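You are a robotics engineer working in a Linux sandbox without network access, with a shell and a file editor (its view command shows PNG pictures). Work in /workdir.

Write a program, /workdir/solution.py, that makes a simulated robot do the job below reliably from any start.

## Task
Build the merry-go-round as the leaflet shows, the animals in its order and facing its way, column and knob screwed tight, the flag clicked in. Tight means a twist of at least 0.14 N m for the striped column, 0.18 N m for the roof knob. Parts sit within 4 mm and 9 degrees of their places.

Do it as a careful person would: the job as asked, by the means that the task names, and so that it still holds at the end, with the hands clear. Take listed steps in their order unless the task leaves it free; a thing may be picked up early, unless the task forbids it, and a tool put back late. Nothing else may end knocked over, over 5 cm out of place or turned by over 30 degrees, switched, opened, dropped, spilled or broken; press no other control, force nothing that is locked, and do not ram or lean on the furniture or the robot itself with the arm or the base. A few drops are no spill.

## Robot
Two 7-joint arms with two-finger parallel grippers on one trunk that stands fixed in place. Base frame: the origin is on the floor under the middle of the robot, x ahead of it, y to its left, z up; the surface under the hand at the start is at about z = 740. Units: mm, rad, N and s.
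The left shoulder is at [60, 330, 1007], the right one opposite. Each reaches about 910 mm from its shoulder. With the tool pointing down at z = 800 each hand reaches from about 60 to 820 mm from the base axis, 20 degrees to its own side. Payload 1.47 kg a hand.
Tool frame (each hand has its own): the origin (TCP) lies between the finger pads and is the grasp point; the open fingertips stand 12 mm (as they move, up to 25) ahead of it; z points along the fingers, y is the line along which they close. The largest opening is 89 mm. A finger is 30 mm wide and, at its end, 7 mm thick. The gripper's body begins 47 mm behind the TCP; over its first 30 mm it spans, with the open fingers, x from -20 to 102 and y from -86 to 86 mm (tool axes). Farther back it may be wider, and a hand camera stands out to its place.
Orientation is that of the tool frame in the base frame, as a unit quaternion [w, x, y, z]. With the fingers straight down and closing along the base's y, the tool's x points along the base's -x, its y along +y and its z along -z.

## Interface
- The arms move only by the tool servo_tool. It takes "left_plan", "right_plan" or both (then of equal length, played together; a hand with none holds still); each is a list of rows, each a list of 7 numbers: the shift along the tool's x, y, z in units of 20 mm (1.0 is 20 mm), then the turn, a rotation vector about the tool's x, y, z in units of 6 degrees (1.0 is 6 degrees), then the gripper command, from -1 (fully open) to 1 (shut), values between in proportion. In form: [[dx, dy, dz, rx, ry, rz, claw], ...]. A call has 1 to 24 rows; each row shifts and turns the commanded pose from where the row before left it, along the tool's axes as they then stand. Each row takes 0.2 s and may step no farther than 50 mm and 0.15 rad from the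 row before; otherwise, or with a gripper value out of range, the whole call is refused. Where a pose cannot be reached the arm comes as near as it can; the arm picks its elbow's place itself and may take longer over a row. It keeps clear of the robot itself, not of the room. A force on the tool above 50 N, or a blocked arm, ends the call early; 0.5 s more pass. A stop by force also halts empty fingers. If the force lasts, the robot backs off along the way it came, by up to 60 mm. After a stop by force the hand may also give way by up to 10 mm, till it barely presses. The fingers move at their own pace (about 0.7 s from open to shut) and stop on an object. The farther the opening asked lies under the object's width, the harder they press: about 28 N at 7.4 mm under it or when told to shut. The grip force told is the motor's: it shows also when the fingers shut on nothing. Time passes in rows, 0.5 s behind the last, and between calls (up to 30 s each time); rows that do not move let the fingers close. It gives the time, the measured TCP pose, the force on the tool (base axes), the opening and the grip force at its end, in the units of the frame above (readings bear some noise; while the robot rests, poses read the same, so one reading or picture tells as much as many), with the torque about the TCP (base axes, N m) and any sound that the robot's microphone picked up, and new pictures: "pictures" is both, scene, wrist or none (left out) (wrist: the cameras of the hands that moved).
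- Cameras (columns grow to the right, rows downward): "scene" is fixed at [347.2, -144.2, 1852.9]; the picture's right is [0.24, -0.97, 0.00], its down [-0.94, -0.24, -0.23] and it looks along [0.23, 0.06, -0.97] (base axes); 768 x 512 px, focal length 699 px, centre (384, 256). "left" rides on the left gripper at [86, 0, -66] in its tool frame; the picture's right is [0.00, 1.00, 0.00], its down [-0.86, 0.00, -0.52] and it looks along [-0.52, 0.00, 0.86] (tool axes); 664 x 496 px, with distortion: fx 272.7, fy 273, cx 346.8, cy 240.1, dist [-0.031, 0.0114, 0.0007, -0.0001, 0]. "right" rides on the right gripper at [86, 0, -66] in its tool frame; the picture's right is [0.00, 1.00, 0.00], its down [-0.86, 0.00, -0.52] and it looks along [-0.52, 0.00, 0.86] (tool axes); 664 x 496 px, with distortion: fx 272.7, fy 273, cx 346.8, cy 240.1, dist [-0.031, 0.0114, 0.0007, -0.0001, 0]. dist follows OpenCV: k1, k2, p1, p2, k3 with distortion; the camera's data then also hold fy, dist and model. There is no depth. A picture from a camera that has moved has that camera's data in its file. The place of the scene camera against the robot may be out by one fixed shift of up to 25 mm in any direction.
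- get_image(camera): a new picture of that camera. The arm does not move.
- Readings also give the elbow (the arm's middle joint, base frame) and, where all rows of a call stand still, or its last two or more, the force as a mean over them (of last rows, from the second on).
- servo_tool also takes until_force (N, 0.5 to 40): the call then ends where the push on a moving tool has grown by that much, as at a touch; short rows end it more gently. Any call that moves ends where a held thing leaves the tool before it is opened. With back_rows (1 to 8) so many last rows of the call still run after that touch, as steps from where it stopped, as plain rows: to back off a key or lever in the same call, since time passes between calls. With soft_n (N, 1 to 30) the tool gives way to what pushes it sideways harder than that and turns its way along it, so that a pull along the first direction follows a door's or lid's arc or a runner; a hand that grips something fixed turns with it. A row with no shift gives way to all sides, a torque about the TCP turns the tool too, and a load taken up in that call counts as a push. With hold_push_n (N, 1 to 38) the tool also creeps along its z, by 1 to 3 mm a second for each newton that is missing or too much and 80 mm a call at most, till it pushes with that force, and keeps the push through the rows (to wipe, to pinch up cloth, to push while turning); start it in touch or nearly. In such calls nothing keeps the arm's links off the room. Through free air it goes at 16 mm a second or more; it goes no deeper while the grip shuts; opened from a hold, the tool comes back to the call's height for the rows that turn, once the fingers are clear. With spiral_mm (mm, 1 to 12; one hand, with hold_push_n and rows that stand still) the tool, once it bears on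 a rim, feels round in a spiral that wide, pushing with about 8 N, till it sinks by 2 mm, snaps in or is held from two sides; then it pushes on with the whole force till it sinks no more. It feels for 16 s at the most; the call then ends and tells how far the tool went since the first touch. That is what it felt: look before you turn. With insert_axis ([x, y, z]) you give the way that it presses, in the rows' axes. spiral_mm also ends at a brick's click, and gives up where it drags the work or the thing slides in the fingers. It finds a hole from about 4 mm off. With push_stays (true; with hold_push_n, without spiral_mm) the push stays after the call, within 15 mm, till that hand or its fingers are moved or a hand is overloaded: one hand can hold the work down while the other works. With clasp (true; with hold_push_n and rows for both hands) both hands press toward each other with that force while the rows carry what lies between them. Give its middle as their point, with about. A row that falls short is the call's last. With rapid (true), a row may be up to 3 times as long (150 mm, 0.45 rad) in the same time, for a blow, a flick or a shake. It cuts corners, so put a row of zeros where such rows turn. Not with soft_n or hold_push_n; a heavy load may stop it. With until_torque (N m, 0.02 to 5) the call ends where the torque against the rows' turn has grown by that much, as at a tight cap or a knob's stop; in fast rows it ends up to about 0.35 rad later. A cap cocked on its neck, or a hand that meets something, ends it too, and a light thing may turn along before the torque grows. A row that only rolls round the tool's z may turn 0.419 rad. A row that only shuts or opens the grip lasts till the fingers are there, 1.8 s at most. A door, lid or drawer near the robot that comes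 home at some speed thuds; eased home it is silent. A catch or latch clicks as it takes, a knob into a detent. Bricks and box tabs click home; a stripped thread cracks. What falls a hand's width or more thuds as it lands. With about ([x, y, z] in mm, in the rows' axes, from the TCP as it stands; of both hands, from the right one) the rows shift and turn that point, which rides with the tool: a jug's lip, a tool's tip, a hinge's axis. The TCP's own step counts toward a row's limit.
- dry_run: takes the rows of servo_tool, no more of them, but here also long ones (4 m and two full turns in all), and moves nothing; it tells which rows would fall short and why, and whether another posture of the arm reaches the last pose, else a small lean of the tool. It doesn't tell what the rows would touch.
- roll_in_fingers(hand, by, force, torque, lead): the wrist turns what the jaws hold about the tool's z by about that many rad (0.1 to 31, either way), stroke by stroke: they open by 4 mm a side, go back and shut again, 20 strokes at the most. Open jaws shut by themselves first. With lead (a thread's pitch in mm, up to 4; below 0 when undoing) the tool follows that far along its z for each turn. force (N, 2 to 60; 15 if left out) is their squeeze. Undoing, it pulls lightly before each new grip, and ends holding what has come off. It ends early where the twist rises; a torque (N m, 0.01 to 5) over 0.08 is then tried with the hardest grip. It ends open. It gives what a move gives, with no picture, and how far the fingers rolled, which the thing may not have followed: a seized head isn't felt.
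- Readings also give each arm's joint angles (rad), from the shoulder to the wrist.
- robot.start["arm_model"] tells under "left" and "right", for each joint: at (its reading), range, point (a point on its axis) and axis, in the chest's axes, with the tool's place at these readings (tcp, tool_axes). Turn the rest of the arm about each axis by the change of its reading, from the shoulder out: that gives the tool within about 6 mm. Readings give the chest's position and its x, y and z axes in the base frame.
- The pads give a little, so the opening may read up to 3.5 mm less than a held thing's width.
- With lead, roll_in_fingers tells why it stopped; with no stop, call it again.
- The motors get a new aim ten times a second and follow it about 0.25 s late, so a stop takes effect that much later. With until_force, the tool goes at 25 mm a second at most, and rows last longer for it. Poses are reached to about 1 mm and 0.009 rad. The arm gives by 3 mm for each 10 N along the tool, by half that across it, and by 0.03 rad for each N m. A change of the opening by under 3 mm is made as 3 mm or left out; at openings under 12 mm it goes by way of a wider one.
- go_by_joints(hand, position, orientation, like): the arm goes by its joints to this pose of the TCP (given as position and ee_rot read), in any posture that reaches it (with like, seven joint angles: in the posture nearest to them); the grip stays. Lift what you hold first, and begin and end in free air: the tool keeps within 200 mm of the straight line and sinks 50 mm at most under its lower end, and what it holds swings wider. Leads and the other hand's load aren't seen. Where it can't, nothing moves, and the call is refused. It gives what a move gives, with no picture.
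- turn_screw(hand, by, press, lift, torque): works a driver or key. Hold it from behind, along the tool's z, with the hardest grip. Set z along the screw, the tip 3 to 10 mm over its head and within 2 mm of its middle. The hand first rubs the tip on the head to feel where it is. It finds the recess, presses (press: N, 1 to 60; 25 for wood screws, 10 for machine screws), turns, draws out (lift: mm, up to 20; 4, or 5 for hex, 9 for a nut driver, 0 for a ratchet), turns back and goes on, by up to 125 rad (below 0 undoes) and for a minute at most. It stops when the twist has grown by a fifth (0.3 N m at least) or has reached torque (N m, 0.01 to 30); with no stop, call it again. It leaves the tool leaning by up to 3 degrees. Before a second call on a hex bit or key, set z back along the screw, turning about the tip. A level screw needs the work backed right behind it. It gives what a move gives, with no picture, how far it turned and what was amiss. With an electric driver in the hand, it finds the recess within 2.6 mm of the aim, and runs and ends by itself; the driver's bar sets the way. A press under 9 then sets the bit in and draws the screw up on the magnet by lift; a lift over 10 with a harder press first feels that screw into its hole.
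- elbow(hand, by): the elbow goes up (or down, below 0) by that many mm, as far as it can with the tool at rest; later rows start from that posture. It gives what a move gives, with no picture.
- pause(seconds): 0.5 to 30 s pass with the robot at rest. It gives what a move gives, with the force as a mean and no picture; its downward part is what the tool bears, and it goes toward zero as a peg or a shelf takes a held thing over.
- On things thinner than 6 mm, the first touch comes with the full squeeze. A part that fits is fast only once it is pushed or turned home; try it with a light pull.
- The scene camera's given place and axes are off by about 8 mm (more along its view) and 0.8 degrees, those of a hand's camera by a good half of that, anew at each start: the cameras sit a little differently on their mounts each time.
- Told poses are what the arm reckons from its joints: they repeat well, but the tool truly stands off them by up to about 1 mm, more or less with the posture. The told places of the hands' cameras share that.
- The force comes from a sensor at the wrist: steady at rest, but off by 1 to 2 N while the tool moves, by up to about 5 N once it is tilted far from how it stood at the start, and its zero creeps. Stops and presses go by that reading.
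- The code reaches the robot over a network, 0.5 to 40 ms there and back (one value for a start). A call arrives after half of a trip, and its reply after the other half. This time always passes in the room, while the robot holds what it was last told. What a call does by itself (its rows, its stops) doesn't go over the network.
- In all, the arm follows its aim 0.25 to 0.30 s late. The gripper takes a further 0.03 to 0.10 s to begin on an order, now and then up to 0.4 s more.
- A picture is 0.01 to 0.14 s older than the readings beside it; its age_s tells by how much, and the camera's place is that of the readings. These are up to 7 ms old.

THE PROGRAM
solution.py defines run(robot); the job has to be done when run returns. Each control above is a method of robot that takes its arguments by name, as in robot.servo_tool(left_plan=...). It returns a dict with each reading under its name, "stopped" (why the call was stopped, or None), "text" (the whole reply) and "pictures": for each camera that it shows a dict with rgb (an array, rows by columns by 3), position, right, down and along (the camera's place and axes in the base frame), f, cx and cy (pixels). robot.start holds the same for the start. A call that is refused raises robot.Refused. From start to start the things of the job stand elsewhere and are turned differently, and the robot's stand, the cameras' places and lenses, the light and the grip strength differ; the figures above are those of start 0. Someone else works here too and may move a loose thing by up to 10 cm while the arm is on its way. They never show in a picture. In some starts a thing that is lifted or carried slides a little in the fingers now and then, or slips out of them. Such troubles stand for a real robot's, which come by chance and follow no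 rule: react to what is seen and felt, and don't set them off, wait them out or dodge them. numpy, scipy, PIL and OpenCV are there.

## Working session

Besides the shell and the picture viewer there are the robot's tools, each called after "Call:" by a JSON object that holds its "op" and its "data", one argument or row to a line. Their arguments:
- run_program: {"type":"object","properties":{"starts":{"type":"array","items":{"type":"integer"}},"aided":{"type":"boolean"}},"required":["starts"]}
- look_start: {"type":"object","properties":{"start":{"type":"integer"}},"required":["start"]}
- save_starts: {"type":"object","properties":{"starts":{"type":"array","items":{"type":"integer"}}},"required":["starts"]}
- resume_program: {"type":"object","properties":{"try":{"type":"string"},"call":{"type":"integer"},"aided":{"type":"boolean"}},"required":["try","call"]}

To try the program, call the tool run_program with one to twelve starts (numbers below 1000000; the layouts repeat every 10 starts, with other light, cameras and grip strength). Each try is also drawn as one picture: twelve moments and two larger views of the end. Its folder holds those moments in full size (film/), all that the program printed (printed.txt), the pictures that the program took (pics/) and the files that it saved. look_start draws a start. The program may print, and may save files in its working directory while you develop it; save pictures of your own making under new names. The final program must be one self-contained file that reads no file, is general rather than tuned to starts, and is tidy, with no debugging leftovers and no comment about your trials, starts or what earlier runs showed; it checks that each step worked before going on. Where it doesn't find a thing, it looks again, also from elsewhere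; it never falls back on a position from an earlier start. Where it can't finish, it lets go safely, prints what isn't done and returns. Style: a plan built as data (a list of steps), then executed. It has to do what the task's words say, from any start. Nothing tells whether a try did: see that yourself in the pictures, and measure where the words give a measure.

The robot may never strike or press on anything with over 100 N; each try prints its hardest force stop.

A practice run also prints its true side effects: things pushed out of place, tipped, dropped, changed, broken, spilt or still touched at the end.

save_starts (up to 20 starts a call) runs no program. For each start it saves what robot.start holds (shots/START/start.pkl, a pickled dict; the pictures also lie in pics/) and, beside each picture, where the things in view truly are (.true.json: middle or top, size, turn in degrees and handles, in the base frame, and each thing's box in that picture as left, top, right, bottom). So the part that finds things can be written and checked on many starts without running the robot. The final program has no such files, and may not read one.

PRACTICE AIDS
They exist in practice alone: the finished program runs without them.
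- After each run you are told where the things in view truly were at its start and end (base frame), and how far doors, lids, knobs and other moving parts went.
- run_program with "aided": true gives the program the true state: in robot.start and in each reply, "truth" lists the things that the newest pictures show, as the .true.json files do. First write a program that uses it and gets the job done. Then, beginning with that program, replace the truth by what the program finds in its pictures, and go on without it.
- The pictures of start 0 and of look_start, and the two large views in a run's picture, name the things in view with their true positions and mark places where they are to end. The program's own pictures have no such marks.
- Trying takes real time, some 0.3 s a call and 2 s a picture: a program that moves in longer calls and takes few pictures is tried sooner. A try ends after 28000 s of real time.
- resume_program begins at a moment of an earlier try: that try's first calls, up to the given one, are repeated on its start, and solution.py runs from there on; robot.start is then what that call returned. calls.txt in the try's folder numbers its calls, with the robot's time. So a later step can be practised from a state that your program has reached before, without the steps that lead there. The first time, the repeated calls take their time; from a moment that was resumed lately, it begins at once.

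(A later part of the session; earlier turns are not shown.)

```bash
cd /workdir && ls && ls runs | tail -12 && wc -l dev/*.py
```

```text
dev
dev_031
dev_034
dev_035
dev_036
dev_040
dev_041
dev_042
dev_043
dev_044
dev_045
dev_047
dev_048
dev_049
pics
runs
shots
solution.py
solution_046.py
solution_048.py
start0
tmp
048_start158
048_start159
049_start160
049_start161
049_start162
049_start163
049_start164
049_start165
049_start166
049_start167
049_start168
049_start169
    98 dev/10_geometry.py
    72 dev/20_mesh.py
    80 dev/25_shapes.py
    39 dev/30_gripper.py
   208 dev/40_arm.py
   236 dev/45_parts.py
   217 dev/50_views.py
   105 dev/55_fit.py
   218 dev/60_find.py
   117 dev/65_space.py
   227 dev/70_table.py
    90 dev/75_choose.py
   809 dev/80_builder.py
    59 dev/90_plan.py
    10 dev/dbg.py
    84 dev/lib0.py
    53 dev/lib1.py
   167 dev/trace.py
  2889 total
```

```bash
cd /workdir && grep -E '!!|Error|practice|left the tool' runs/049_*/log.txt | cut -c1-220
```

```text
runs/049_start160/log.txt: 184  ?? practice drop column [ 577.1 -177.9  856.3]
runs/049_start160/log.txt: 187  !! Moved the column has slid, and hangs from the fingers
runs/049_start160/log.txt: 304  !! Trouble the right hand was stopped on its way
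runs/049_start160/log.txt: 309  !! Moved the column has been moved
runs/049_start160/log.txt: 313  !! Moved the column has been moved
runs/049_start160/log.txt: 321  !! Moved the column has been moved
runs/049_start160/log.txt: 325  !! Moved the column has been moved
runs/049_start160/log.txt: 329  !! Moved the column has been moved
runs/049_start160/log.txt: 333  !! Moved the column has been moved
runs/049_start160/log.txt: 337  !! Moved the column has been moved
runs/049_start160/log.txt: 341  !! Moved the column has been moved
runs/049_start160/log.txt: 388  !! Moved the column has slid to the fingertips
runs/049_start160/log.txt: 428  !! Moved the column has been moved
runs/049_start160/log.txt: 487  ?? practice drop pole [608.6  92.4 884.5]
runs/049_start160/log.txt: 490  !! Dropped the pole slipped out of the fingers
runs/049_start160/log.txt: 528  servo l [662.5 134.4 896.5] F [ 0.5 -0.3 -0.3] gap 0.0 stopped in row 4 (left hand): the held thing left the tool
runs/049_start160/log.txt: 528  !! Dropped the pole slipped out of the fingers
runs/049_start160/log.txt: 823  !! Trouble the pole is not in its place
runs/049_start160/log.txt:1070  !! Trouble the pole does not go in
runs/049_start160/log.txt:1286  !! Trouble the pole does not go in
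runs/049_start160/log.txt:1398  !! Moved the pole has been moved
runs/049_start160/log.txt:1406   !! time cap
runs/049_start161/log.txt: 239  ?? practice drop pole [572.5  26.3 909.5]
runs/049_start161/log.txt: 242  !! Dropped the pole slipped out of the fingers
runs/049_start161/log.txt: 409  ?? practice drop pony [662.3  91.6 879.3]
runs/049_start161/log.txt: 412  !! Dropped the pony slipped out of the fingers
runs/049_start161/log.txt: 735  ?? practice drop roof [ 596.9 -133.9 1031.5]
runs/049_start161/log.txt: 738  !! Dropped the roof slipped out of the fingers
runs/049_start161/log.txt: 979  ?? practice drop flag [513.9 -87.9 968.3]
runs/049_start161/log.txt: 982  !! Dropped the flag slipped out of the fingers
runs/049_start162/log.txt: 155  ?? practice drop platform [573.3  23.7 859.3]
runs/049_start162/log.txt: 158  !! Dropped the platform slipped out of the fingers
runs/049_start162/log.txt: 288  ?? practice drop pole [687.2 203.5 883.4]
runs/049_start162/log.txt: 291  !! Dropped the pole slipped out of the fingers
runs/049_start162/log.txt: 420    !! Moved the pole has been moved
runs/049_start162/log.txt: 450    !! Moved the pole has been moved
runs/049_start162/log.txt: 483    !! Moved the pole has been moved
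runs/049_start162/log.txt: 513    !! Moved the pole has been moved
runs/049_start162/log.txt: 541    !! Moved the pole has been moved
runs/049_start162/log.txt: 571    !! Moved the pole has been moved
runs/049_start162/log.txt: 601    !! Moved the pole has been moved
runs/049_start162/log.txt: 629    !! Moved the pole has been moved
runs/049_start162/log.txt: 657    !! Moved the pole has been moved
runs/049_start162/log.txt: 687    !! Moved the pole has been moved
runs/049_start162/log.txt: 717    !! Moved the pole has been moved
runs/049_start162/log.txt: 730   !! time cap
runs/049_start163/log.txt: 172  ?? practice drop column [ 588.1 -191.1  857.4]
runs/049_start163/log.txt: 175  !! Moved the column has slid, and hangs from the fingers
runs/049_start163/log.txt: 498  ?? practice drop rabbit [722.1 253.3 853. ]
runs/049_start163/log.txt: 501  !! Dropped the rabbit slipped out of the fingers
runs/049_start163/log.txt: 774  ?? practice drop crown ring [ 570.5 -186.9  952.7]
runs/049_start163/log.txt: 777  !! Dropped the crown ring slipped out of the fingers
runs/049_start163/log.txt: 928  ?? practice drop flag [ 486.7  -52.8 1028.5]
runs/049_start163/log.txt: 931  !! Dropped the flag slipped out of the fingers
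runs/049_start164/log.txt: 104  ?? practice drop bearing ring [ 530.9 -242.4  812.5]
runs/049_start164/log.txt: 107  !! Dropped the bearing ring slipped out of the fingers
runs/049_start164/log.txt: 271  ?? practice drop pole [601.3 165.3 911.5]
runs/049_start164/log.txt: 274  !! Dropped the pole slipped out of the fingers
runs/049_start164/log.txt: 540  ?? practice drop lion [544.7  84.1 885.8]
runs/049_start164/log.txt: 543  !! Dropped the lion slipped out of the fingers
runs/049_start164/log.txt: 641  servo l [529.3 146.8 867.9] F [ 0.3 -0.6 -1.6] gap 0.0 stopped in row 22 (left hand): the held thing left the tool
runs/049_start164/log.txt: 641  !! Dropped the lion slipped out of the fingers
runs/049_start164/log.txt: 857  ?? practice drop knob [566.8 -96.6 983.3]
runs/049_start164/log.txt: 860  !! Dropped the knob slipped out of the fingers
runs/049_start165/log.txt: 391  !! Trouble the platform does not go in
runs/049_start165/log.txt: 446  ?? practice drop column [ 443.8 -327.2  830.1]
runs/049_start165/log.txt: 449  !! Dropped the column slipped out of the fingers
runs/049_start165/log.txt: 529  !! Trouble the column does not come tight
runs/049_start165/log.txt: 683  ?? practice drop pony [403.1 222.3 851.8]
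runs/049_start165/log.txt: 686  !! Dropped the pony slipped out of the fingers
runs/049_start165/log.txt: 973  ?? practice drop roof [ 586.  -129.4 1033.2]
runs/049_start165/log.txt: 976  !! Dropped the roof slipped out of the fingers
runs/049_start165/log.txt:1018    !! Moved the roof has been moved
runs/049_start165/log.txt:1198  !! Moved there is no room beside the flag
runs/049_start165/log.txt:1211  ?? practice drop flag [ 716.  -208.3  847.2]
runs/049_start165/log.txt:1214  !! Dropped the flag slipped out of the fingers
runs/049_start165/log.txt:1260  !! Trouble the fingers did not get hold of the flag
runs/049_start166/log.txt: 273  ?? practice drop pole [666.7 190.7 971.1]
runs/049_start166/log.txt: 276  !! Dropped the pole slipped out of the fingers
runs/049_start166/log.txt: 315  ?? practice drop pole [644.8  13.2 879.9]
runs/049_start166/log.txt: 318  !! Dropped the pole slipped out of the fingers
runs/049_start166/log.txt: 403  !! Moved the pole has been moved
runs/049_start166/log.txt: 438  !! Trouble the fingers did not get hold of the pole
runs/049_start166/log.txt: 578  !! Moved the pole has been moved
runs/049_start166/log.txt: 615  !! Moved the pole has been moved
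runs/049_start166/log.txt: 645  !! Moved the pole has been moved
runs/049_start166/log.txt: 675  !! Moved the pole has been moved
runs/049_start166/log.txt: 705  !! Moved the pole has been moved
runs/049_start166/log.txt: 718   !! time cap
runs/049_start167/log.txt: 102  !! Moved the bearing ring has been moved
runs/049_start167/log.txt: 149  ?? practice drop platform [ 608.3 -137.5  886.8]
runs/049_start167/log.txt: 152  !! Dropped the platform slipped out of the fingers
runs/049_start167/log.txt: 532  ?? practice drop rabbit [506.2 117.4 885.2]
runs/049_start167/log.txt: 535  !! Dropped the rabbit slipped out of the fingers
runs/049_start167/log.txt:1029  ?? practice drop crown ring [ 804.9 -347.1  849.3]
runs/049_start167/log.txt:1032  !! Dropped the crown ring slipped out of the fingers
runs/049_start167/log.txt:1140  ?? practice drop flag [659.9  63.1 828.4]
runs/049_start167/log.txt:1143  !! Dropped the flag slipped out of the fingers
runs/049_start168/log.txt: 203  ?? practice drop column [584.2 -95.8 880.6]
runs/049_start168/log.txt: 206  travel failed R [ 591 -110  900]z[-5  8 -3]x[-1  2 10] [588 -65 915]z[-5  8 -3]x[-1  2 10] [-0.2  0.9  0.3  1.3  0.8  1.7 -2.2] practice drop failed
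runs/049_start168/log.txt: 206  !! Trouble practice drop failed
runs/049_start168/log.txt: 211  !! Moved the column has slid to the fingertips
runs/049_start168/log.txt: 537  ?? practice drop lion [590.7  90.9 881.6]
runs/049_start168/log.txt: 540  !! Dropped the lion slipped out of the fingers
runs/049_start168/log.txt: 686  ?? practice drop roof [ 575.9  -92.  1032.1]
runs/049_start168/log.txt: 689  !! Dropped the roof slipped out of the fingers
runs/049_start168/log.txt: 849  ?? practice drop knob [ 639.9 -122.1  959. ]
runs/049_start168/log.txt: 852  !! Dropped the knob slipped out of the fingers
runs/049_start169/log.txt: 109  ?? practice drop bearing ring [655.8 -46.6 813.3]
runs/049_start169/log.txt: 112  !! Dropped the bearing ring slipped out of the fingers
runs/049_start169/log.txt: 267  ?? practice drop pole [508.  227.3 882.1]
runs/049_start169/log.txt: 270  !! Dropped the pole slipped out of the fingers
runs/049_start169/log.txt: 437  ?? practice drop pony [636.8 236.  873.3]
runs/049_start169/log.txt: 440  !! Dropped the pony slipped out of the fingers
runs/049_start169/log.txt: 585  ?? practice drop elephant [717.  332.6 824.6]
runs/049_start169/log.txt: 588  !! Dropped the elephant slipped out of the fingers
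```

```bash
cd /workdir && cp solution_048.py solution.py
sed -n 1,420p dev/80_builder.py
```

```text
# ---------------------------------------------------------------------------------------------------- getting about

CAMERA = np.array([86.0, 0.0, -66.0])       # in the tool frame
STATIONS = [  # rounds of places to look from: x, y and the heading, all toward the arm's own side, and the tilt
    [(330, 170, 0, 30), (560, 170, 0, 30), (560, 430, 10, 30), (330, 430, 20, 30)],
    [(450, 520, 50, 25), (660, 330, 0, 20), (640, 120, -25, 30), (400, 60, -50, 25), (380, 300, 0, 0)],
]


class Scout:
    """Moves the arms through free air, and finds out with their cameras where things are."""

    def __init__(self, robot, names):
        self.arms = [Arm(robot, 'right'), Arm(robot, 'left')]
        self.table = Table(names)

    def other(self, arm):
        return self.arms[arm is self.arms[0]]

    def space(self, arm, *without):
        other = self.other(arm)
        hand = apply(other.tool, np.vstack([box_corners(box) for box in hand_boxes(other.gap)]))
        return Space([hand, *self.table.clouds(arm.load, *without)])

    def glide(self, arm, goal):
        """Takes the hand to the goal by the first route that the arm can follow; tells whether there is one."""
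        carry = sorted({self.table.headroom(arm.load, line(arm.aim, goal)), OVER_ALL}) if arm.load else []
        legs = next((legs for legs in routes(arm, goal, self.space(arm), carry) if arm.can_follow(sum(legs, []))), [])
        for leg in legs:
            if not arm.follow(leg + leg[-1:]):
                if 'force' in str(arm.reply['stopped']):
                    raise Trouble(f'the {arm.side} hand met something on its way')
                return False
            arm.raise_elbow()
        return bool(legs)

    def unwind(self, arm):
        """Takes the arm into its easiest posture, stage by stage, rearing it on the way as far as need be."""
        easy, space = arm.joints.solve([arm.home])[0][0], self.space(arm)
        for rear in (0, 0.25, 0.5, 0.8):
            now = arm.read('joint angles')
            shares = np.linspace(0, 1, 2 + int(np.abs(easy - now).max() / 0.1))
            q = now + np.outer(shares, easy - now)
            q[:, 1] -= rear * np.sin(math.pi * shares ** 0.7)
            way = arm.joints.forward(q)[0]
            if min(underside(arm, T) for T in way) > OVER_ALL and space.lets_pass(arm, way, 25, q):
                for stage in q[-7:0:-6][::-1]:
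                    arm.swing(stage)
                if arm.swing(easy):
                    return
        raise Trouble(f'the {arm.side} hand cannot get clear')

    def travel(self, arm, goal):
        """Takes the hand to the goal; if need be by way of its easiest posture, taken high over everything."""
        if self.glide(arm, goal):
            return
        top = max([TABLE_Z + 130] + [apply(part.pose, part.shape.corners)[:, 2].max() for part in self.table.toy])
        for floor in (FLOORS[0], top + 70):
            ways = [line(arm.aim, T) for T in ways_up(arm, arm.aim, floor, self.space(arm))]
            arm.follow(next((way for way in ways if arm.can_follow(way)), ways[0] if ways else []))
        self.unwind(arm)
        if not self.glide(arm, goal):
            raise Trouble(f'the {arm.side} hand has no free way')

    def set_fingers(self, arm, gap):
        """Sets their gap, after lifting the hand to where they have room to move."""
        space, gaps = self.space(arm), np.linspace(arm.gap, gap, 4)
        spots = (T for floor in (0, *FLOORS) for T in ways_up(arm, arm.aim, floor, space))
        spot = next((T for T in spots if min(space.hand_room(T, gap) for gap in gaps) > 13), arm.aim)
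        if apart(arm.aim, spot)[0] > 1:
            arm.go([spot])
        arm.set_gap(gap)

    def visit(self, arm, goal):
        """A picture from there, in a list that is empty if the hand cannot get there."""
        if arm.joints.solve([goal])[1][0] > 6 or self.space(arm).room(arm, goal) < 20:
            return []
        try:
            self.travel(arm, goal)
        except (Dropped, Moved):
            raise
        except Trouble:
            return []
        return [arm.look()]

    def park(self, arm):
        """Takes the arm out of the way, and back into its easiest posture."""
        if apart(arm.aim, arm.home)[0] > 10:
            self.travel(arm, arm.home)
            arm.set_gap(FULL_GAP)
        if np.abs(arm.read('joint angles') - arm.joints.solve([arm.home])[0][0]).max() > 0.6:
            self.unwind(arm)

    def scan(self, arm, stations):
        self.park(self.other(arm))
        views = []
        for x, y, facing, tilt in stations:
            facing = rad(facing) * arm.outward
            views += self.visit(arm, pose((x, y * arm.outward, 1085), hand_rotation(facing, rad(tilt), facing)))
        return views

    def regard(self, arm, point, facing, tilt, toward, distance):
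        """Looks at a point; the angles are in degrees, and the headings count from the way to it from the shoulder."""
        ahead = heading(point - arm.joints.shoulder)
        R = hand_rotation(ahead + rad(facing), rad(tilt), ahead + rad(toward))
        return self.visit(arm, pose(point - R @ (CAMERA + distance * unit((-0.3, 0, 1))), R))

    def calibrate_camera(self, arm):
        """Calibrates on the big round parts; returns the pictures taken for that."""
        marks, views, sightings = [self.table[name] for name in ('base', 'platform', 'roof')], [], []
        for stations in STATIONS:
            views += self.scan(arm, stations)
            sightings = [sighting for part in marks for sighting in sight(views, part)]
            if any(part is marks[0] for _, part, _ in sightings):
                break
        else:
            raise Trouble('the base is nowhere to be seen')
        calibrate(arm, sightings)
        more = [view for angles in ((-100, 20, 0, 290), (0, 15, 0, 270), (100, 20, 0, 290), (60, 45, 60, 330),
                                    (-60, 45, -60, 330)) for view in self.regard(arm, marks[0].middle, *angles)]
        arm.mount = np.eye(4)
        calibrate(arm, sightings + [sighting for part in marks for sighting in sight(more, part)])
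        self.park(arm)
        return views + [arm.look()], more

    def survey(self):
        table, (wide, near) = self.table, zip(*(self.calibrate_camera(arm) for arm in self.arms[::-1]))
        views = sum(wide, [])
        table['base'].built = True
        table['leaflet'].pose = find_leaflet(views, table['leaflet'])[0]
        table.discover(views)
        table.discover(sum(near, []))
        for part in table.missing:
            if part.pose is None and part.name != 'holder':
                self.seek(part)

    def look_round(self, spot, distance):
        """Pictures of a spot from up to three sides."""
        arm = min(self.arms, key=lambda arm: norm(arm.joints.shoulder - spot))
        self.park(self.other(arm))
        angles = ((0, 20, 0), (50, 35, 0), (-50, 35, 0), (0, -15, 0), (110, 25, 0), (-110, 25, 0),
                  (0, 45, 30), (30, 55, 60), (-30, 55, 60), (0, 55, 150), (0, -40, 0))
        return list(itertools.islice((view for facing, tilt, more in angles
                                      for view in self.regard(arm, spot, facing, tilt, facing, distance + more)), 3))

    def look_about(self, spot):
        """Sets of pictures: round the spot if there is one, then of all the table."""
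        if spot is not None:
            yield self.look_round(spot, 300)
        for stations, arm in itertools.product(STATIONS[::-1], self.arms):
            yield self.scan(arm, stations)

    def seek(self, part):
        """Looks for a part from one place after another, and makes out from close by how it lies."""
        part.pose = None
        for views in self.look_about(part.lost_at):
            self.table.discover(views)
            views = [] if part.pose is None else self.look_round(part.middle, 170 + part.shape.radius) or views
            if self.table.examine(views, part):
                part.lost_at = None
                return self.table.check_neighbours(views, part)

    def whereabouts(self, name):
        """The loose parts of that name whose places are known, after a search for those that were lost."""
        parts = self.table.all(name, built=False)
        for part in parts:
            if part.pose is None or part.lost_at is not None:
                self.seek(part)
        if all(part.pose is None for part in parts):
            raise Trouble(f'the {name} is nowhere to be seen')
        return [part for part in parts if part.pose is not None]

    def inspect(self, arm, part):
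        """Measures a part of the toy from above with this arm's camera; tells how well the picture bears it out."""
        self.park(self.other(arm))
        point = apply(part.pose, part.heart)
        for angles in ((0, 25, 0, 230), (40, 35, 40, 260), (-40, 35, -40, 260), (0, 45, 0, 320)):
            for view in self.regard(arm, point, *angles):
                if self.table.track_toy(view):
                    return self.table.track_upright(view, part)
        raise Trouble('the toy is not where it was')

    def confirm(self, arm, part):
        """Checks in pictures that the part has stayed in its place."""
        view = arm.look()
        self.table.track_toy(view)
        if self.table.track_upright(view, part) > FOUND or self.inspect(arm, part) > FOUND:
            return
        views, place, slot = self.look_round(part.middle, 250), part.pose, part.slot
        score = search(views, part, place, self.table.parts, 2, present=True)[1]
        if score < FOUND:
            part.lose()
            self.table.discover(views)
            if score < SEEN - 0.05 if part.pose is None else norm(part.middle - apply(place, part.heart)) > 5:
                raise Trouble(f'the {part.name} is not in its place')
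            part.built, part.pose, part.slot, part.lost_at = True, place, slot, None

    def confirm_animals(self, arm):
        """Checks, before the roof hides them, that none of them has come off, with or without its pole."""
        table, view = self.table, arm.look()
        for pole, animal in itertools.product(table.all('pole', built=True), table.riders):
            if animal is not pole and animal.slot == pole.slot:
                if search([view], animal, animal.pose, table.parts, 4, present=True)[1] < SEEN:
                    try:
                        self.confirm(arm, animal)
                    except Trouble:
                        self.confirm(arm, pole)
                        raise


# ---------------------------------------------------------------------------------------------------- handling parts

def clicked(sounds):
    """Whether something has clicked home, and not popped out since."""
    return re.findall('snap|click|pop', ' '.join(sounds))[-1:] in (['snap'], ['click'])


def pecks(spacing):
    """Offsets in rings round the aim, for feeling where a part goes in."""
    grid = [spacing * (a * level(0) + b * level(math.pi / 3))
            for a, b in itertools.product(range(-2, 3), repeat=2) if abs(a + b) < 3]
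    return sorted(grid, key=lambda offset: (round(norm(offset) / spacing), heading(offset)))


class Handler(Scout):
    """Picks parts up, and puts them where they belong."""

    def approach(self, arm, part, grip):
        """Brings the open hand round the part, measuring the part on the way."""
        self.park(self.other(arm))
        self.set_fingers(arm, grip.opening)
        self.travel(arm, backed(part.pose @ grip.pick, HOVER))
        for distance in (30, 0):
            before, view = part.pose, arm.look()
            if not part.built:
                if not self.table.relocate(view, part):
                    part.lose()
                self.table.review(view, part)
            elif self.table.track_toy(view):
                self.table.track_upright(view, part)
            else:
                self.inspect(arm, part)
                raise Moved('the toy has been moved')
            if part.pose is None or part.strayed(before):
                raise Moved(f'the {part.name} has been moved')
            goal = part.pose @ grip.pick
            way = [backed(goal, distance + 25), backed(goal, distance)]
            if min(self.space(arm).hand_room(T, grip.opening) for T in way + [goal]) < TIGHT - 1.5:
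                raise Moved(f'there is no room beside the {part.name}')
            arm.go(line(arm.aim, way[0]) + line(way[0], way[1], 12 if distance else 4), until_force=8)
        arm.correct(goal)

    def pick(self, arm, part, grip):
        self.approach(arm, part, grip)
        arm.set_gap(0)
        if abs(arm.gap - grip.width) > 3.5 if grip.final else not 6 < arm.gap < grip.opening - 5:
            arm.set_gap(grip.opening)
            part.lose()
            raise Trouble(f'the fingers did not get hold of the {part.name}')
        hold = inv(arm.tool) @ part.pose
        hold = turned(hold, turn_between((hold @ grip.tool)[:3, 1], Y), apply(hold, grip.point))
        arm.load, arm.grip = part, replace(grip, width=min(arm.gap, grip.width))
        arm.hold = shifted(hold, -Y * apply(hold, grip.point)[1])
        arm.sounds, part.source = [], Site(None, part.pose, 14.0 * part.racked)
        self.lift(arm)
        part.built, part.slot = False, None

    def lift(self, arm):
        """Lifts the load till it is clear of what it stood in or on; sideways first if something hangs over it."""
        space, start, part = self.space(arm), arm.aim, arm.load
        rise = next((rise for rise in (25, 40, 60, 80, 100)
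                     if space.part_room(part, shifted(part.pose, Z * (rise - 10))) > 6), 25)
        free = not (part.racked or part.built)
        back = -start[:3, 2] / max(-start[2, 2], 0.5) * (1, 1, 0)
        asides = [0 * X] + [length * level(k * math.pi / 4) for length in (15, 35) for k in range(8) if free]
        ways = [[shifted(start, aside + slant * height + Z * height) for height in (3, rise / 2, rise, max(rise, 60))]
                for aside in asides for slant in (0 * X, back * free)]
        ways = [way for way in ways if min(space.hand_room(T, arm.gap) for T in way) > TIGHT - 1.5] or ways[1:2]
        way = min(ways, key=lambda way: norm((way[-1] - start)[:2, 3]) / 20 + sum(
            max(0, 3 - space.part_room(part, T @ arm.hold)) for T in trail([start, *way], 6)))
        arm.go(line(start, shifted(start, Z * 3), 1.5) + line(shifted(start, Z * 3), way[0], 8) + way[1:3])

    def lookout(self, view, site):
        """A pose near the site from which the camera sees it past the hand and its load (None if there is none)."""
        arm, space = view.arm, self.space(view.arm)
        R, target = (site.pose @ inv(arm.hold))[:3, :3], apply(site.pose, Z * site.travel)
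        ball, options = 16 * np.vstack([np.eye(3), -np.eye(3)]), []
        for distance, pitch, side in itertools.product(range(140, 350, 30), (0.5, 0.3, 0.8, 0.1), (0, 0.25, -0.25)):
            spot = CAMERA + distance * unit((-pitch, side, 1))
            probes, T = apply(view.tool, spot + ball), pose(target - R @ spot, R)
            if (view.shows(probes).all()
                    and not hidden(arm.load.shape, arm.load.pose, view.eye[:3, 3], probes).any()
                    and not any(hidden(part.shape, part.pose, apply(T, CAMERA), target[None] + Z * 15)[0]
                                for part in self.table.toy if part is not site.host)):
                options.append(T)
        strains = arm.joints.solve(options)[1] if options else []
        return next((T for limit in (1.5, 6) for T, strain in zip(options, strains)
                     if strain < limit and space.room(arm, T) > 18 and list(ways_up(arm, T, FLOORS[1], space))), None)

    def measure(self, view, site):
        """Measures the site with the camera of the hand that carries a part to it, and tells so; or else the other."""
        arm, table = view.arm, self.table
        lookout = None if arm.load.broad else self.lookout(view, site)
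        if lookout is None:
            table.track_toy(self.other(arm).look(), ROUGHLY)
            return False
        self.travel(arm, lookout)
        view = arm.look()
        table.track_load(view)
        if not table.track_toy(view):
            self.inspect(arm, site.host)
        elif 0 < table.track_upright(view, site.host) < SEEN - 0.15 and site.host.name == 'pole':
            self.confirm(arm, site.host)
        return True

    def effort(self, arm, site):
        """What it costs the arm to bring its load down on a site."""
        first, last = site.above @ inv(arm.hold), shifted(site.pose, Z * 2) @ inv(arm.hold)
        return Ways(arm, self.space(arm), [(first, last, arm.gap + RELEASE)]).cost(0)

    def line_up(self, arm, site):
        """Brings the load over its site, after measuring both."""
        table, view, planned, measured = self.table, arm.look(), site.pose, False
        table.track_load(view)
        for _ in range(3):
            measured = site.host and (measured or self.measure(view, site))
            if apart(planned, site.pose)[0] > 12 and self.effort(arm, site) > 9:
                raise Moved('the toy has been moved')
            if site.host and arm.slip > 18:
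                raise Moved(f'the {arm.load.name} has slid to the fingertips')
            self.travel(arm, site.above @ inv(arm.hold))
            before, view = site.pose, arm.look()
            if site.host and not (measured and table.track_toy(view, ROUGHLY)):
                table.track_toy(self.other(arm).look(), ROUGHLY)
            slid, moved = table.track_load(view)[0] > 6, apart(before, site.pose)[0] > 6
            if not (slid or moved):
                return
            measured = measured and not moved

    def sink(self, arm, site, bottom):
        """Lowers the load to that height over its seat, giving way if pushed aside; tells whether it got there."""
        free = arm.read('contact_force')
        for _ in range(5):
            left = site.height(arm.load) - bottom
            if left < 12 or arm.shift(-Z * (left - 5), 3, until_force=6):
                arm.shift(-Z * (site.height(arm.load) - bottom + 2), 1, until_force=4)
            if site.height(arm.load) < bottom + 2:
                return True
            arm.follow([shifted(arm.aim, -Z * 3)] * 2)
            push = arm.read('contact_force') - free
            blocked = push[2] > 3.3
            if blocked and norm(push[:2]) < 1.2:
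                break
            aside = 0.2 * push[:2].clip(-6, 6) + 0.6 * blocked * unit(push[:2])
            arm.follow([shifted(arm.aim, np.r_[aside, 3.5 * blocked])] * 2)
        return False

    def starts_thread(self, arm):
        """Turns the load half round under a light push, and tries with a light pull whether a thread holds it."""
        axis, back = arm.load.pose[:3, 3], max(0.0, 0.5 - arm.read('joint angles')[6])
        arm.follow([turned(arm.aim, Z * angle, axis) for angle in np.linspace(0, back, 2 + int(back / 0.13))])
        arm.follow([turned(arm.aim, -Z * angle, axis) for angle in np.linspace(0, 3, 23)], hold_push_n=4)
        arm.shift(Z * 1.2)
        return not arm.shift(Z * 13, 0.6, until_force=6.5)

    def enter(self, arm, site, step):
        """Feels round the site till the load goes in. Where the way in is too short to tell by, a thread has to."""
        for offset in pecks(1.2 * step.play):
            start = shifted(site.pose, Z * (site.travel + 5) + offset) @ inv(arm.hold)
            arm.go(line(arm.aim, start, 8))
            arm.correct(start)
            sunk = self.sink(arm, site, max(site.travel - 8, site.travel / 5))
            if self.starts_thread(arm) if site.travel < 4 else sunk:
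                return
            arm.shift(Z * (site.travel + 5 - site.height(arm.load)), 2, until_force=7)
            if step.host == 'pole':     # a miss may have turned the platform, or swivelled the animal
                view = arm.look()
                self.table.track_load(view)
                self.table.track_toy(view, ROUGHLY)
        arm.shift(Z * CLEAR, 4, until_force=7)
        raise Trouble(f'the {step.part} does not go in')

    def lower(self, arm, site):
        """Slides the load down to its seat. Where it jams, rocking the hand swivels it straight between the fingers."""
        for _ in range(3):
            if self.sink(arm, site, 0.5) or site.height(arm.load) < 7:
                return
            start, pivot = arm.aim, apply(arm.load.pose, Z * 15)
            for lean in (0.12, -0.12, 0.07, -0.07, 0):
                arm.follow(line(arm.aim, turned(start, start[:3, 1] * lean, pivot), 2), until_force=10)

    def let_go(self, arm, opening=0.0):
        arm.load = None
        arm.relax()
        arm.set_gap(max(arm.gap + RELEASE, opening))
        arm.go(line(arm.aim, backed(arm.aim, 45), 10))

    def set_down(self, arm, site):
        part, up = arm.load, arm.load.source.pose[2, :3]
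        self.line_up(arm, site)
        arm.go([shifted(site.pose @ inv(arm.hold), Z * (site.travel + 8))])
        self.lower(arm, site)
        self.let_go(arm, arm.grip.opening - 4)
        part.pose = site.pose
        if site.pose[2, :3] @ up < 0.97:
            part.lose()                 # it has been turned over, and may have tipped on


# ---------------------------------------------------------------------------------------------------- building

PITCH = 1.25                # of both threads
TWIST = 0.26                # N m; what they are tightened with
ROD_TOP, PALM = 152.6, 47.2
COLUMN_TURNERS = grips((0, 0, ROD_TOP - PALM + 9 - fingertip(32)), 32, 0, ALL_ROUND, (0,))
FLAG_PRESSERS = grips((0, 0, 68), 0, 0, ALL_ROUND, (0, 12, 24))
POLE_PUSHERS = grips((0, 0, 104), 10, 6, FOUR_SIDES, (0, 15, 30))


class Builder(Handler):
    """Carries out the steps of the plan."""
```

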